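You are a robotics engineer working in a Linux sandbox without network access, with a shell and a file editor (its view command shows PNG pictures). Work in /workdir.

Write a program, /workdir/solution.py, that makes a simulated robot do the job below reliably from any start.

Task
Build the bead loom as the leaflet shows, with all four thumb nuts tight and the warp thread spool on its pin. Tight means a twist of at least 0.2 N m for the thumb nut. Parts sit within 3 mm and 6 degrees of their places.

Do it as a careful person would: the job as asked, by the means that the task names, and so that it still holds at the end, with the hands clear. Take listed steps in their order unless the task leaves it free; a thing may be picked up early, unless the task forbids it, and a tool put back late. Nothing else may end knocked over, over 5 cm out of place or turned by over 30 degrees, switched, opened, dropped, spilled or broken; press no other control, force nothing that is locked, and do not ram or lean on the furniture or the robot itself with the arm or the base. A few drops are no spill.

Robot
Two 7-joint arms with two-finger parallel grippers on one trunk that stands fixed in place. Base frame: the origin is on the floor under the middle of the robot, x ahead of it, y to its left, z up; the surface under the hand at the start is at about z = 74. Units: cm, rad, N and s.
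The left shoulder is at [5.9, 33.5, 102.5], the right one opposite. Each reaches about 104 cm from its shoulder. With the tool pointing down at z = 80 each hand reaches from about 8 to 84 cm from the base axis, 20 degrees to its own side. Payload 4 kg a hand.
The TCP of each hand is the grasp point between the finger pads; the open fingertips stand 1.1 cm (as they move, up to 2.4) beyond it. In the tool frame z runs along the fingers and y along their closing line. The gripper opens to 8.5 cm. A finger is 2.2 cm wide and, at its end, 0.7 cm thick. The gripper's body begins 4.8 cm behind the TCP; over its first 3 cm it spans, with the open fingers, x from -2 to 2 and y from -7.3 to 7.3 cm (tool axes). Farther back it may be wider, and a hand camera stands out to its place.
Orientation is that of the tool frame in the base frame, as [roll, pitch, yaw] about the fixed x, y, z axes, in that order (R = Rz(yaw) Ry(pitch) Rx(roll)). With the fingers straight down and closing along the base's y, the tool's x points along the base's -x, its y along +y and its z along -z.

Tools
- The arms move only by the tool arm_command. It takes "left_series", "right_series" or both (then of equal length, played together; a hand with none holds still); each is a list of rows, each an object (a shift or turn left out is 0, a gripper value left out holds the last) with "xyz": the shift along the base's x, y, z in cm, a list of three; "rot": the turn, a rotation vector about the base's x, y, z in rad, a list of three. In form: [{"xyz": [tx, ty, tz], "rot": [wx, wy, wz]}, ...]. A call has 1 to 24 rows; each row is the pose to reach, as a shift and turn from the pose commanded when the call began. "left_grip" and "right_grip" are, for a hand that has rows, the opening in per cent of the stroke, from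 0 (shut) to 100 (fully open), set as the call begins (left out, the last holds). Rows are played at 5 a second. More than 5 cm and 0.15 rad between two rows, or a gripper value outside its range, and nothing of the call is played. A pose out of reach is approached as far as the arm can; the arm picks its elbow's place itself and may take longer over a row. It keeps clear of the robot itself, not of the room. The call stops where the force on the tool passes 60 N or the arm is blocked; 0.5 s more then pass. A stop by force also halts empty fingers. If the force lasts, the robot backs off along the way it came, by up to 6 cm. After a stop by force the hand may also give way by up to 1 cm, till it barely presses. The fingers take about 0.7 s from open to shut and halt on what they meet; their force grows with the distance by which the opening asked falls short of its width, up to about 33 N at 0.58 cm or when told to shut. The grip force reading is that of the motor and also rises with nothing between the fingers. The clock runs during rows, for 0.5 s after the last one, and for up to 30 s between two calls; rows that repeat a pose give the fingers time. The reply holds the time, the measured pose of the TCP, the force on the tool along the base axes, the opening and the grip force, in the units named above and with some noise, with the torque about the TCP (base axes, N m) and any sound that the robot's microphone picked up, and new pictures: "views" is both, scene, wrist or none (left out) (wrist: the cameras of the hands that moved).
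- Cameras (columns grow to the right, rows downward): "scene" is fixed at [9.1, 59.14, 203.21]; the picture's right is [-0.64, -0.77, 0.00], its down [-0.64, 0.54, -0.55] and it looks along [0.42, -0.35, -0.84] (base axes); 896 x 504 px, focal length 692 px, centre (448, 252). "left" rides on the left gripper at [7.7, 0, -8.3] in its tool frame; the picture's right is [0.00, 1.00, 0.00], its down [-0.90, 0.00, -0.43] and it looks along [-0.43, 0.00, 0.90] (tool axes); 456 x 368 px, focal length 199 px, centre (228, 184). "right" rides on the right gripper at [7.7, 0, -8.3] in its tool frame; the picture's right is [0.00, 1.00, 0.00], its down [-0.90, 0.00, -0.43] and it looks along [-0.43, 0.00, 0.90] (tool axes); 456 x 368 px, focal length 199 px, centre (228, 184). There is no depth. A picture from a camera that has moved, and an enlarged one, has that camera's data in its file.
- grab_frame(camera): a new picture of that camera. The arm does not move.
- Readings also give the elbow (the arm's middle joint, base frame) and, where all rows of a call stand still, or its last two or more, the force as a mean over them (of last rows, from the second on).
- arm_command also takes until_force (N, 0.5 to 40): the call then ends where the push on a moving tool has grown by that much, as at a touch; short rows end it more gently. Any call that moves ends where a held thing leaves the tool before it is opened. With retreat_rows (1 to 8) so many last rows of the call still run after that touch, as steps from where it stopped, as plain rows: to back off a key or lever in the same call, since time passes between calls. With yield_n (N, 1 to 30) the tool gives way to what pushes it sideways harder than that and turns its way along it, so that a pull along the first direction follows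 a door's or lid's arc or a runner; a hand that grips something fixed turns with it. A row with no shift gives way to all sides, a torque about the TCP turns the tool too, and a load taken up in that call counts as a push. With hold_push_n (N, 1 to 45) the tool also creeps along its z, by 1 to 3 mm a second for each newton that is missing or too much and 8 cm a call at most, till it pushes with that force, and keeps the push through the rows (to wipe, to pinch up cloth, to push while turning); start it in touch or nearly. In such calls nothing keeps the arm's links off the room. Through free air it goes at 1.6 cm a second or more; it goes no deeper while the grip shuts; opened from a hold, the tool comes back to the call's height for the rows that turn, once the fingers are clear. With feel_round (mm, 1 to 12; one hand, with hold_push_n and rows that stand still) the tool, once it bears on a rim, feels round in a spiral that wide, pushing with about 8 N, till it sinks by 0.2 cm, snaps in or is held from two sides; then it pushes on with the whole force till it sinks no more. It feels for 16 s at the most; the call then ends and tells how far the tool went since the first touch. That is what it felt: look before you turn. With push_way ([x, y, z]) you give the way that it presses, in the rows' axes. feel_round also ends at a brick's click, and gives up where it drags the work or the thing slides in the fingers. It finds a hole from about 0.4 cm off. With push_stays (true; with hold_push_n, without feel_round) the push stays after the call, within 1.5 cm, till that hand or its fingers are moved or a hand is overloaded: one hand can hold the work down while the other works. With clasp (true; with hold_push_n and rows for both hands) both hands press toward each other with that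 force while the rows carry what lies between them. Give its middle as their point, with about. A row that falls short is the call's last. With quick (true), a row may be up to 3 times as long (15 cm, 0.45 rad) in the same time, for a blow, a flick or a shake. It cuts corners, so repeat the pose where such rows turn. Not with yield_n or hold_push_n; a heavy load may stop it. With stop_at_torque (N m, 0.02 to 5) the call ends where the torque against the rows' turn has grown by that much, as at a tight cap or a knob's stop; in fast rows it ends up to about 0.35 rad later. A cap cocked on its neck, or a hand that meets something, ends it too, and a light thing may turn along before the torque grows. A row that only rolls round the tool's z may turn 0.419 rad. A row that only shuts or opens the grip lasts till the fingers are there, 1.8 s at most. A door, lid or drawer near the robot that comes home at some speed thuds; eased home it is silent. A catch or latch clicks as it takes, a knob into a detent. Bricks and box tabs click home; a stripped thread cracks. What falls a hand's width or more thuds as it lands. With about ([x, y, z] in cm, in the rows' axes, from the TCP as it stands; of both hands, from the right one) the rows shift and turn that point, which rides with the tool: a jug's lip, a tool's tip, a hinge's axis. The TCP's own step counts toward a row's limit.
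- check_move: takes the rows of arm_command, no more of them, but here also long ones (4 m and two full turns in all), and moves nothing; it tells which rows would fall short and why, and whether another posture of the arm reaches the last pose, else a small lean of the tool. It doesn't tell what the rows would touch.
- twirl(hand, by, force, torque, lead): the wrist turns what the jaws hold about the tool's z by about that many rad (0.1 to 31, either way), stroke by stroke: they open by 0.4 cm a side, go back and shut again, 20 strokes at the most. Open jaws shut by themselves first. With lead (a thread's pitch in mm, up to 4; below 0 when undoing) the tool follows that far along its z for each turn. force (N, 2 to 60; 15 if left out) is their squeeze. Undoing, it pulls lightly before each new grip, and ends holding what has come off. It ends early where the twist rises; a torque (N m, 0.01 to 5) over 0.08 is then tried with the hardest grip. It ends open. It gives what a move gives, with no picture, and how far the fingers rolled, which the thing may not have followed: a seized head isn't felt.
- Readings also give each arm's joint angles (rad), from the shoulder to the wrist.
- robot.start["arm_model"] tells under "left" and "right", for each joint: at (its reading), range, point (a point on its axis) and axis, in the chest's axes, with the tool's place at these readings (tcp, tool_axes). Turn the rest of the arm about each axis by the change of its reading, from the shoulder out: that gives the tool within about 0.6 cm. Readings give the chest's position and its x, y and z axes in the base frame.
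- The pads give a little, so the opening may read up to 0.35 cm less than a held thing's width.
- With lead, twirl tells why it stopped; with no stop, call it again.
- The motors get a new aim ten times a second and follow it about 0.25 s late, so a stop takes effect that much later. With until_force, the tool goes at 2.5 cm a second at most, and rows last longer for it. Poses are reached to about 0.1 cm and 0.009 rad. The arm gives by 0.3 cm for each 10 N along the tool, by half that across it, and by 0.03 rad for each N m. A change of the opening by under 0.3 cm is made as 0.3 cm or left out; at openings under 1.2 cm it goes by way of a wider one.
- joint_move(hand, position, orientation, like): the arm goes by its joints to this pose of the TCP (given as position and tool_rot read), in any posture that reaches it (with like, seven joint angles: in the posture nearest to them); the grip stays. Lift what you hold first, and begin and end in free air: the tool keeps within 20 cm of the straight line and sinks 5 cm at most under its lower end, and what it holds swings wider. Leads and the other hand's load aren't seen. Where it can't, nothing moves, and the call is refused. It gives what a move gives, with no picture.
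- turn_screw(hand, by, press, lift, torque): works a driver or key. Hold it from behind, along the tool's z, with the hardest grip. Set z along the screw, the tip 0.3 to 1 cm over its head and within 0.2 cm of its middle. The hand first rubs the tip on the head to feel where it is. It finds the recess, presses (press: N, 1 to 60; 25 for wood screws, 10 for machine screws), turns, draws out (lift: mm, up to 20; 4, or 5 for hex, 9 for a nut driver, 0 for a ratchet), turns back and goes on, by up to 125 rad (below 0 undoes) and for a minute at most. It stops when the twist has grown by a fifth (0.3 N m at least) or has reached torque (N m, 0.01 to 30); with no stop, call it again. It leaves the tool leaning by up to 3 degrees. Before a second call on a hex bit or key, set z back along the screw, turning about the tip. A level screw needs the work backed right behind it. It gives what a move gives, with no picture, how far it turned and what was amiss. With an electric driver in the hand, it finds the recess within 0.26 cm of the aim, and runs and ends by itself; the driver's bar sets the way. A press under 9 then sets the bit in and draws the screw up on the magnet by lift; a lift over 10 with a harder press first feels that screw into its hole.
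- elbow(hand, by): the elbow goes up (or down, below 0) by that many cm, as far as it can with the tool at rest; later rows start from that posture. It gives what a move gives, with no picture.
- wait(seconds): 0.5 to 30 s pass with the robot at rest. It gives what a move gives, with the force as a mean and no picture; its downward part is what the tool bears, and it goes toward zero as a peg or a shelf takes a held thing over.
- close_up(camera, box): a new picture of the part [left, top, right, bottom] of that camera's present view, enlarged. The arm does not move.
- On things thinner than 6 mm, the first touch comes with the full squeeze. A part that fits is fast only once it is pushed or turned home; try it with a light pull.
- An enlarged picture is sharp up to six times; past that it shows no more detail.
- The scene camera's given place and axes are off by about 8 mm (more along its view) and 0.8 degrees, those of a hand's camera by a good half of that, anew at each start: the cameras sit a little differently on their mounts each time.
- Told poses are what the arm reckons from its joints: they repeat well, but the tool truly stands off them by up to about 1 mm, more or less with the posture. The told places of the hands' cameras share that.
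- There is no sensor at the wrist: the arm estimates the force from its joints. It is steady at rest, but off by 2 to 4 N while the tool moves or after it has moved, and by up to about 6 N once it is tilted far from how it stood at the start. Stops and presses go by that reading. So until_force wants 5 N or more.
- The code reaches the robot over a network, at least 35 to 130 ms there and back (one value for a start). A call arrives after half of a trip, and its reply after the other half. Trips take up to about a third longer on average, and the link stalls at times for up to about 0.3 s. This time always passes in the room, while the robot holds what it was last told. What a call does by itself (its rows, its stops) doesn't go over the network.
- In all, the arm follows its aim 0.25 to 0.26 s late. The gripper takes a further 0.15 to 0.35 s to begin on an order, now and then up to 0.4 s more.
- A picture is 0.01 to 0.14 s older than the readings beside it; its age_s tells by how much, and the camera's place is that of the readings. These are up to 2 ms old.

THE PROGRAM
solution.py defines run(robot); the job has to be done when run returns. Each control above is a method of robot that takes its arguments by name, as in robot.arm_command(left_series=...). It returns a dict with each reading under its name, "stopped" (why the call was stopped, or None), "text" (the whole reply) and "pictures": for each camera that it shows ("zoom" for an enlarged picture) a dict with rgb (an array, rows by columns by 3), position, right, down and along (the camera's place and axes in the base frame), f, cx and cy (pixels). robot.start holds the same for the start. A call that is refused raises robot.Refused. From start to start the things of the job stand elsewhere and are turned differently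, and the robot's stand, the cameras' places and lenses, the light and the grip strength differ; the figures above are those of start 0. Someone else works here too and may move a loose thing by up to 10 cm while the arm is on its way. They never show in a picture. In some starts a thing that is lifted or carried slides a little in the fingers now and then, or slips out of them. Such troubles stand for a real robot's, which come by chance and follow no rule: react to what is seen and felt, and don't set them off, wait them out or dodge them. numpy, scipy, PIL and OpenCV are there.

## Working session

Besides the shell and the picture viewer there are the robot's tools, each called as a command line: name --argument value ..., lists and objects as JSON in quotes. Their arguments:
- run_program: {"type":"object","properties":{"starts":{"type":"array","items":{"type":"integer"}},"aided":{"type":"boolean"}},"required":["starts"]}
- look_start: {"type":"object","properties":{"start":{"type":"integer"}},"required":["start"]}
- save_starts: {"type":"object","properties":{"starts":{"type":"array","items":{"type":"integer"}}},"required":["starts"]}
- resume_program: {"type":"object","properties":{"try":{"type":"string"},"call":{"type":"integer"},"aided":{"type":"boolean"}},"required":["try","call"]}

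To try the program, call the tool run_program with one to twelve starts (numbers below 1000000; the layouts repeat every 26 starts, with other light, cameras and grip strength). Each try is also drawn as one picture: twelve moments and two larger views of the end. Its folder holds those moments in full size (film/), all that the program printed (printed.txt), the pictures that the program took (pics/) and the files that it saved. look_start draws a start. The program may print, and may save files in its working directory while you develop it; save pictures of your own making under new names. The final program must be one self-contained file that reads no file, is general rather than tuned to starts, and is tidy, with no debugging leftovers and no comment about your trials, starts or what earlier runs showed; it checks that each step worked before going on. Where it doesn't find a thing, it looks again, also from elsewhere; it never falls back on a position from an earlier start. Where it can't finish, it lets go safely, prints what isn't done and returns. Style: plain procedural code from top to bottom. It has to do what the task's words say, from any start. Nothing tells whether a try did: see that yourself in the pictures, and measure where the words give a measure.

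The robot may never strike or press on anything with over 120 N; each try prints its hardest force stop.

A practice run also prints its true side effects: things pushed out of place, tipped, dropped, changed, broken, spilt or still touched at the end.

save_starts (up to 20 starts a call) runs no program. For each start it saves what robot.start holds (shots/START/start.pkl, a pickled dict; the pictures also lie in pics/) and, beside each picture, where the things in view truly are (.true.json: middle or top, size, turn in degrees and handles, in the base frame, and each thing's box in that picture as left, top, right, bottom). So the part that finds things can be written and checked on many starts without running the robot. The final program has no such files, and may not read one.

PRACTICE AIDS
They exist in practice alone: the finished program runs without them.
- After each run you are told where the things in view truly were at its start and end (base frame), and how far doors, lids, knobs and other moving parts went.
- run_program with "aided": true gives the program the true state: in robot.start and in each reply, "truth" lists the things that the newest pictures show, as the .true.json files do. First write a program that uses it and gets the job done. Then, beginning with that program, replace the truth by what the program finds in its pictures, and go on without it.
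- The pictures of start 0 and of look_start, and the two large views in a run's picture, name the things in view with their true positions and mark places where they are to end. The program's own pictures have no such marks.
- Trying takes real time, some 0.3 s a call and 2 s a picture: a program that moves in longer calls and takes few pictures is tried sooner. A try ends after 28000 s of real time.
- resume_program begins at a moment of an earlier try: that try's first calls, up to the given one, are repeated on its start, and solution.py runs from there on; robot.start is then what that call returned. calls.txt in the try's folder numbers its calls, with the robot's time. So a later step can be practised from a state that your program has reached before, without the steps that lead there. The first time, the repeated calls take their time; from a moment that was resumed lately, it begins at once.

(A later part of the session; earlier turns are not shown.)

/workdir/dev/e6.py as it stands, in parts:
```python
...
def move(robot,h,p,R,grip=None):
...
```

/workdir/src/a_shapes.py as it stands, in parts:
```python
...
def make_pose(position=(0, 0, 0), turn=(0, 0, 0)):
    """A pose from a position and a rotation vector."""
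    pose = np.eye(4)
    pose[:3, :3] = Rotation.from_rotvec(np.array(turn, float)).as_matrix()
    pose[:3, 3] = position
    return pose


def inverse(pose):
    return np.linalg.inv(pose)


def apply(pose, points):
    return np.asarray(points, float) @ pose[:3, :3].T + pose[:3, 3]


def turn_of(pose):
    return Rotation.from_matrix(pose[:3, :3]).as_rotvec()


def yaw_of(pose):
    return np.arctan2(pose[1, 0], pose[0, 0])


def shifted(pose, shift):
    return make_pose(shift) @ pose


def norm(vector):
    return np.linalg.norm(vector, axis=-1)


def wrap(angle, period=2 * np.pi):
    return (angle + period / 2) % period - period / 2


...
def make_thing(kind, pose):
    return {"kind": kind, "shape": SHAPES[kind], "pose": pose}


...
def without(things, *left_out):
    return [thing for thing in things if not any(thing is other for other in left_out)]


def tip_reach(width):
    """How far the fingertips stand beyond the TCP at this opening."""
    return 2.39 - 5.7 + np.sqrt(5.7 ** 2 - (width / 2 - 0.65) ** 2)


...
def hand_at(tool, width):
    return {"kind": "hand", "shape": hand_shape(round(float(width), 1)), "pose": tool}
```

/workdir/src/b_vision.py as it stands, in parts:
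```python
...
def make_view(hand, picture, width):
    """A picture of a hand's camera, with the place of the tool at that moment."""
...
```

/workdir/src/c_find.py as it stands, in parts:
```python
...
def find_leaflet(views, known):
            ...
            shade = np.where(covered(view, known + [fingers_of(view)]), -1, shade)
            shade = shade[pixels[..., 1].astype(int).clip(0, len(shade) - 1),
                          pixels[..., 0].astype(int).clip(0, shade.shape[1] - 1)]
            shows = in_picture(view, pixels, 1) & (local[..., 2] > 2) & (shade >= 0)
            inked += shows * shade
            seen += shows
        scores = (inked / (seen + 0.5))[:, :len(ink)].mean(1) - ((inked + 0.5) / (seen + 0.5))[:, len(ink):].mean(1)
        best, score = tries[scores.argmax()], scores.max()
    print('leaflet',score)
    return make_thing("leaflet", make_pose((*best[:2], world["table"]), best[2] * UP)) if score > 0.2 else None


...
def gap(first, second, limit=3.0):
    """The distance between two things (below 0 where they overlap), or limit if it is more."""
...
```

```bash
cd /workdir && sed -i "s/    print('leaflet',score)/    print('leaflet', round(float(score), 2))  #D/" src/c_find.py && cat > src/d_move.py <<'E'
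# ---------------------------------------------------------------- moving the arms

SIGN = {"left": 1, "right": -1}
SHOULDERS = {hand: np.array([6, 33 * SIGN[hand], 102.5]) for hand in HANDS}
WRIST = 31  # from the wrist to the TCP
REACH = 72.4  # from the shoulder to the wrist
STROKE = 8.52
CARRY = 10.4  # over the table, clear of all that stands on it but the leaflet

arms = {hand: {} for hand in HANDS}  # for each: the measured and the commanded pose, the opening, what it holds


class Trouble(Exception):
    """A step didn't work out."""


def note(reply):
    for hand, arm in arms.items():
        if hand + "_position" in reply:
            arm["tool"] = make_pose(reply[hand + "_position"], Rotation.from_euler("xyz", reply[hand + "_tool_rot"]).as_rotvec())
            arm["width"] = reply[hand + "_width"]
            arm["roll"] = -SIGN[hand] * reply[hand + "_joint angles"][6]
    return reply


def tool_pose(position, heading, lean=(0, 0, 0)):
    """The tool pointing down with its camera toward heading, then leant by a level rotation vector."""
    return make_pose(position, lean) @ make_pose(turn=heading * UP) @ make_pose(turn=(np.pi, 0, 0))


def tilted(position, heading, tilt):
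    """The tool with its fingers swung toward the camera's side by tilt."""
    return tool_pose(position, heading, tilt * np.array([np.sin(heading), -np.cos(heading), 0]))


def heading_and_lean(tool, near):
    axis = np.array([tool[1, 2], -tool[0, 2], 0])
    lean = axis * np.arctan2(norm(axis), -tool[2, 2]) / (norm(axis) + 1e-12)
    return near + wrap(yaw_of(make_pose(turn=-lean) @ tool) - near), lean


def wrist_of(hand, tool):
    return tool[:3, 3] - WRIST * tool[:3, 2] - SHOULDERS[hand]


def bearing(hand, tool):
    wrist = wrist_of(hand, tool)
    return np.arctan2(wrist[1], wrist[0])


def strain(hand, tool, reach=REACH):
    """How awkward this pose is for the arm: 0 if easy, inf if out of its reach."""
    wrist = wrist_of(hand, tool)
    if norm(wrist) > reach or norm(wrist[:2]) < 20 or SIGN[hand] * wrist[1] < -58:
        return np.inf
    roll = abs(heading_and_lean(tool, bearing(hand, tool))[0] - bearing(hand, tool))
    if roll > 2.7:
        return np.inf
    return (0.4 * max(norm(wrist) - 68, 0) + 0.15 * max(40 - norm(wrist[:2]), 0) + 2 * max(roll - 1.9, 0) + 0.1 * roll
            + 0.05 * max(-SIGN[hand] * wrist[1] - 35, 0))


def between(hand, start, goal, pace=4.0):
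    """The poses of a straight move. The wrist rolls the way that keeps it off its stops."""
    roll = arms[hand]["roll"] if start is arms[hand]["aim"] else 0
    first, first_lean = heading_and_lean(start, bearing(hand, start) + roll)
    hardly_turns = norm(turn_of(goal @ inverse(start))) < 0.1 and norm(goal[:2, 3] - start[:2, 3]) < 3
    last, last_lean = heading_and_lean(goal, first if hardly_turns else bearing(hand, goal))
    shift = goal[:3, 3] - start[:3, 3]
    count = int(max(norm(shift) / pace, (abs(last - first) + norm(last_lean - first_lean)) / 0.14)) + 1
    return [tool_pose(start[:3, 3] + t * shift, first + t * (last - first), first_lean + t * (last_lean - first_lean))
            for t in np.arange(1, count + 1) / count]


def play(hand, poses, **options):
    """Plays the poses as one call and keeps track of the commanded pose."""
    arm = arms[hand]
    start, goal = arm["aim"], poses[-1]
    rows = [{"xyz": (pose[:3, 3] - start[:3, 3]).tolist(), "rot": turn_of(pose @ inverse(start)).tolist()} for pose in poses]
    reply = note(world["robot"].arm_command(**{hand + "_series": rows}, **options))
    way, got = goal[:3, 3] - start[:3, 3], arm["tool"][:3, 3] - start[:3, 3]
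    if reply["stopped"] and norm(way) > 0:
        goal = shifted(start, way * (got @ way) / (way @ way))
    miss = inverse(goal) @ arm["tool"]
    arm["aim"] = goal if norm(miss[:3, 3]) < 0.45 and norm(turn_of(miss)) < 0.04 else arm["tool"]
    return reply


def go(hand, goal, pace=4.0, **options):
    """Moves the tool straight to the goal. False if it was stopped or fell short."""
    arm = arms[hand]
    for _ in range(2):
        poses = between(hand, arm["aim"], goal, pace)
        for first in range(0, len(poses), 20):
            reply = play(hand, poses[first:first + 20], **options)
            if reply["stopped"]:
                if 'until_force' not in options: print('   stopped', hand, goal[:3, 3], reply['stopped'])  #D
                return False
        miss = inverse(goal) @ arm["tool"]
        if norm(miss[:3, 3]) < 0.45 and norm(turn_of(miss)) < 0.04:
            if not options:  # in free air, the mean of the readings tells best where the commanded pose is
                arm["aim"] = goal @ make_pose(0.2 * miss[:3, 3], 0.2 * turn_of(miss))
            return True
        print('   short', hand, goal[:3, 3], miss[:3, 3], turn_of(miss), reply[hand + '_joint angles'])  #D
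    return False


def must_go(hand, goal, pace=4.0):
    if not go(hand, goal, pace):
        raise Trouble(f"the {hand} arm didn't get to where it was sent")


def set_opening(hand, width):
    play(hand, [arms[hand]["aim"]], **{hand + "_grip": float(np.clip(100 * width / STROKE, 0, 100))})


def look(hand):
    """A view from the hand's camera, once the arm has come to rest."""
    reply = play(hand, [arms[hand]["aim"]], views="wrist")
    return make_view(hand, reply["pictures"][hand], arms[hand]["width"])


def all_things():
    """What stands on the table, as far as known."""
    return [world["base"]] + world["fitted"] + world["loose"] + world["fixtures"]


def moving_things(hand, tool):
    """The hand, and what it holds, with the tool at this pose."""
    arm = arms[hand]
    return [hand_at(tool, arm["width"])] + ([make_thing(arm["held"]["kind"], tool @ arm["in_hand"])] if arm["held"] else [])


def lowest(things):
    """How high over the table the lowest corner of these things is."""
    return min(apply(thing["pose"], thing["shape"]["corners"])[:, 2].min() for thing in things) - world["table"]


def clearance(things, obstacles, limit=3.0):
    return min([gap(thing, obstacle, limit) for thing in things for obstacle in obstacles], default=limit)


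def rise(hand):
    """Lifts the hand straight up to where it can travel."""
    aim = arms[hand]["aim"]
    short = CARRY - lowest(moving_things(hand, aim))
    if short > 0.3:
        go(hand, shifted(aim, short * UP), 2.0)


def travel(hand, goal):
    """Takes the hand to the goal above the parts, round the leaflet if need be."""
    rise(hand)
    start = arms[hand]["aim"]
    room = min([2.5] + [clearance(moving_things(hand, end), world["fixtures"]) - 0.3 for end in (start, goal)])
    routes = [[start, goal]] + [[start, shifted(start, shift), shifted(goal, shift), goal]
                                for up in (0, 5, 12, 20) for back in (4, 8, 14, 22) for shift in [(-back, 0, up)]]
    for route in routes:
        poses = [pose for first, last in zip(route, route[1:]) for pose in between(hand, first, last, 3.0)]
        if all(norm(wrist_of(hand, pose)) < REACH + 0.8 and lowest(moving_things(hand, pose)) > CARRY - 1.5
               and clearance(moving_things(hand, pose), world["fixtures"]) >= room for pose in poses):
            if len(route) > 2: print('   detour', route[1][:3, 3] - start[:3, 3])  #D
            for pose in route[1:]:
                must_go(hand, pose)
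            return
    raise Trouble("there is no free way for the hand")


def park(hand):
    if not arms[hand]["parked"]:
        travel(hand, tilted((50, 44 * SIGN[hand], world["table"] + 28), 0, 0.1))
        arms[hand]["parked"] = True


def take_turn(hand):
    """Gets the other hand out of this one's way."""
    park("left" if hand == "right" else "right")
    arms[hand]["parked"] = False


E
cat > src/e_plan.py <<'E'
# ---------------------------------------------------------------- choosing grasps

ROUND = ("nut", "spool")
# For each part: its width in the jaws, and how high in its own frame the fingertips may end.
GRIPS = {"side": (1.6, (1.6, 2.5)), "rail": (1.6, (0.2,)), "roller": (2.4, (-0.95,)), "bridge": (1.4, (1.4,)),
         "nut": (2.55, (0.45,)), "spool": (3.15, (1.8,)), "base": (0.6, (3.0,))}


def make_grasp(width, point, tilt, lean=0.0, cost=0.0, across=False):
    """A grasp in a part's frame. The fingertips end at the height of the point; the jaws close along y, or across."""
    tool = make_pose(turn=(lean, 0, 0)) @ tilted((0, 0, 0), 0, tilt)
    tool = make_pose(turn=across * np.pi / 2 * UP) @ tool
    pads = np.array(point) + (np.cos(tilt) + 0.75 * np.sin(tilt)) * UP
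    return {"tool": shifted(tool, pads - (tip_reach(width) - 1) * tool[:3, 2]), "width": width,
            "cost": cost + 3 * tilt + 12 * abs(lean), "square": lean == 0 and not across}


def grasps_of(kind):
    """The ways to take an upright part. Those that aren't square only serve to fetch it from afar."""
    width, heights = GRIPS[kind]
    tilts = (0, 0.15, 0.3, 0.45, 0.6, 0.75)
    shifts = (0, 3, -3) if kind in ("side", "rail") else (0,)
    grasps = [make_grasp(width, (x, 0, z), tilt, cost=0.5 * abs(x) + 2 * (z - heights[0]))
              for x in shifts for z in heights for tilt in tilts]
    if kind in ("side", "rail", "bridge"):
        grasps += [make_grasp(width, (x, 0, heights[0] + 0.9 * abs(lean)), tilt, lean, 0.3 * abs(x))
                   for x in ((0,) if kind == "bridge" else (0, -6, -11)) for tilt in (0, 0.3, 0.6)
                   for lean in (0.15, -0.15, 0.3, -0.3, 0.42, -0.42)]
        grasps += [dict(make_grasp(width, (x, 0, heights[0]), tilt, cost=0.5 * abs(x)), square=False)
                   for x in (-7, -11) for tilt in tilts if kind != "bridge"]
    if kind == "roller":
        grasps += [make_grasp(7.0, (0, 0, z), tilt, cost=3, across=True)
                   for tilt, z in ((0.3, 0.3), (0.5, 0.15), (0.7, 0.05), (0.9, -0.1))]
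    if kind == "nut":
        grasps = [dict(grasp, square=index == 0) for index, grasp in enumerate(grasps)]
    return grasps


def alike(kind, pose):
    """The poses in which the part looks the same as in this one."""
    count = 24 if kind in ROUND else 2
    return [pose @ make_pose(turn=2 * np.pi * k / count * UP) for k in range(count)]


def overhead(kind, pose, grasp):
    """The tool's pose at the height of travel, straight over where it holds the part."""
    tool = pose @ grasp["tool"]
    return shifted(tool, max(CARRY - lowest([make_thing(kind, pose), hand_at(tool, grasp["width"])]), 0) * UP)


def reach_cost(hand, kind, pose, grasp):
    tool = pose @ grasp["tool"]
    if norm(wrist_of(hand, tool)) > REACH:
        return np.inf
    return max(strain(hand, tool), strain(hand, overhead(kind, pose, grasp)))


def free_opening(pose, grasp, obstacles, margins):
    """The widest of these openings with which the hand can come straight down to the grasp, or None."""
    tool = pose @ grasp["tool"]
    fixtures = [thing for thing in obstacles if thing["kind"] == "leaflet"]
    for opening in [min(grasp["width"] + 2 * margin, STROKE) for margin in margins]:
        hands = [hand_at(shifted(tool, height * UP), opening) for height in (0, 2, 4.5, 8)]
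        if lowest(hands[:1]) > 0.1 and clearance(hands, fixtures, 1.5) > 1.2 and clearance(hands, obstacles, 0.3) > 0.12:
            return opening
    return None


def best_end(hand, kind, pose, grasp, obstacles, margins):
    """Of the alike poses, the one at which this grasp is easiest: its cost, the pose and the opening; or None."""
    ranked = sorted(((reach_cost(hand, kind, same, grasp), same) for same in alike(kind, pose)), key=lambda end: end[0])
    for cost, same in ranked:
        opening = free_opening(same, grasp, obstacles, margins) if cost < np.inf else None
        if opening:
            return {"cost": cost + 2 * (grasp["width"] + 2 * margins[0] - opening), "pose": same, "opening": opening}
    return None


def ways_to_pick(thing, grasps):
    """All the ways in which a hand can take the thing with one of these grasps, the easiest first."""
    ways = []
    for hand in HANDS:
        for grasp in grasps:
            end = best_end(hand, thing["kind"], thing["pose"], grasp, without(all_things(), thing), (0.9, 0.55, 0.3))
            if end:
                cost = end["cost"] + grasp["cost"] + 3 * world["failures"].count((hand, thing["kind"], grasp["cost"]))
                ways.append(dict(end, cost=cost, hand=hand, thing=thing, grasp=grasp))
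    return sorted(ways, key=lambda way: way["cost"])


def ways_to_seat(kind, seat):
    """For each hand and square grasp that can seat this kind of part: the hand, the grasp and how."""
    obstacles = [thing for thing in all_things() if thing["kind"] != kind or thing in_loom]
E
echo
```

```text
(no output)
```

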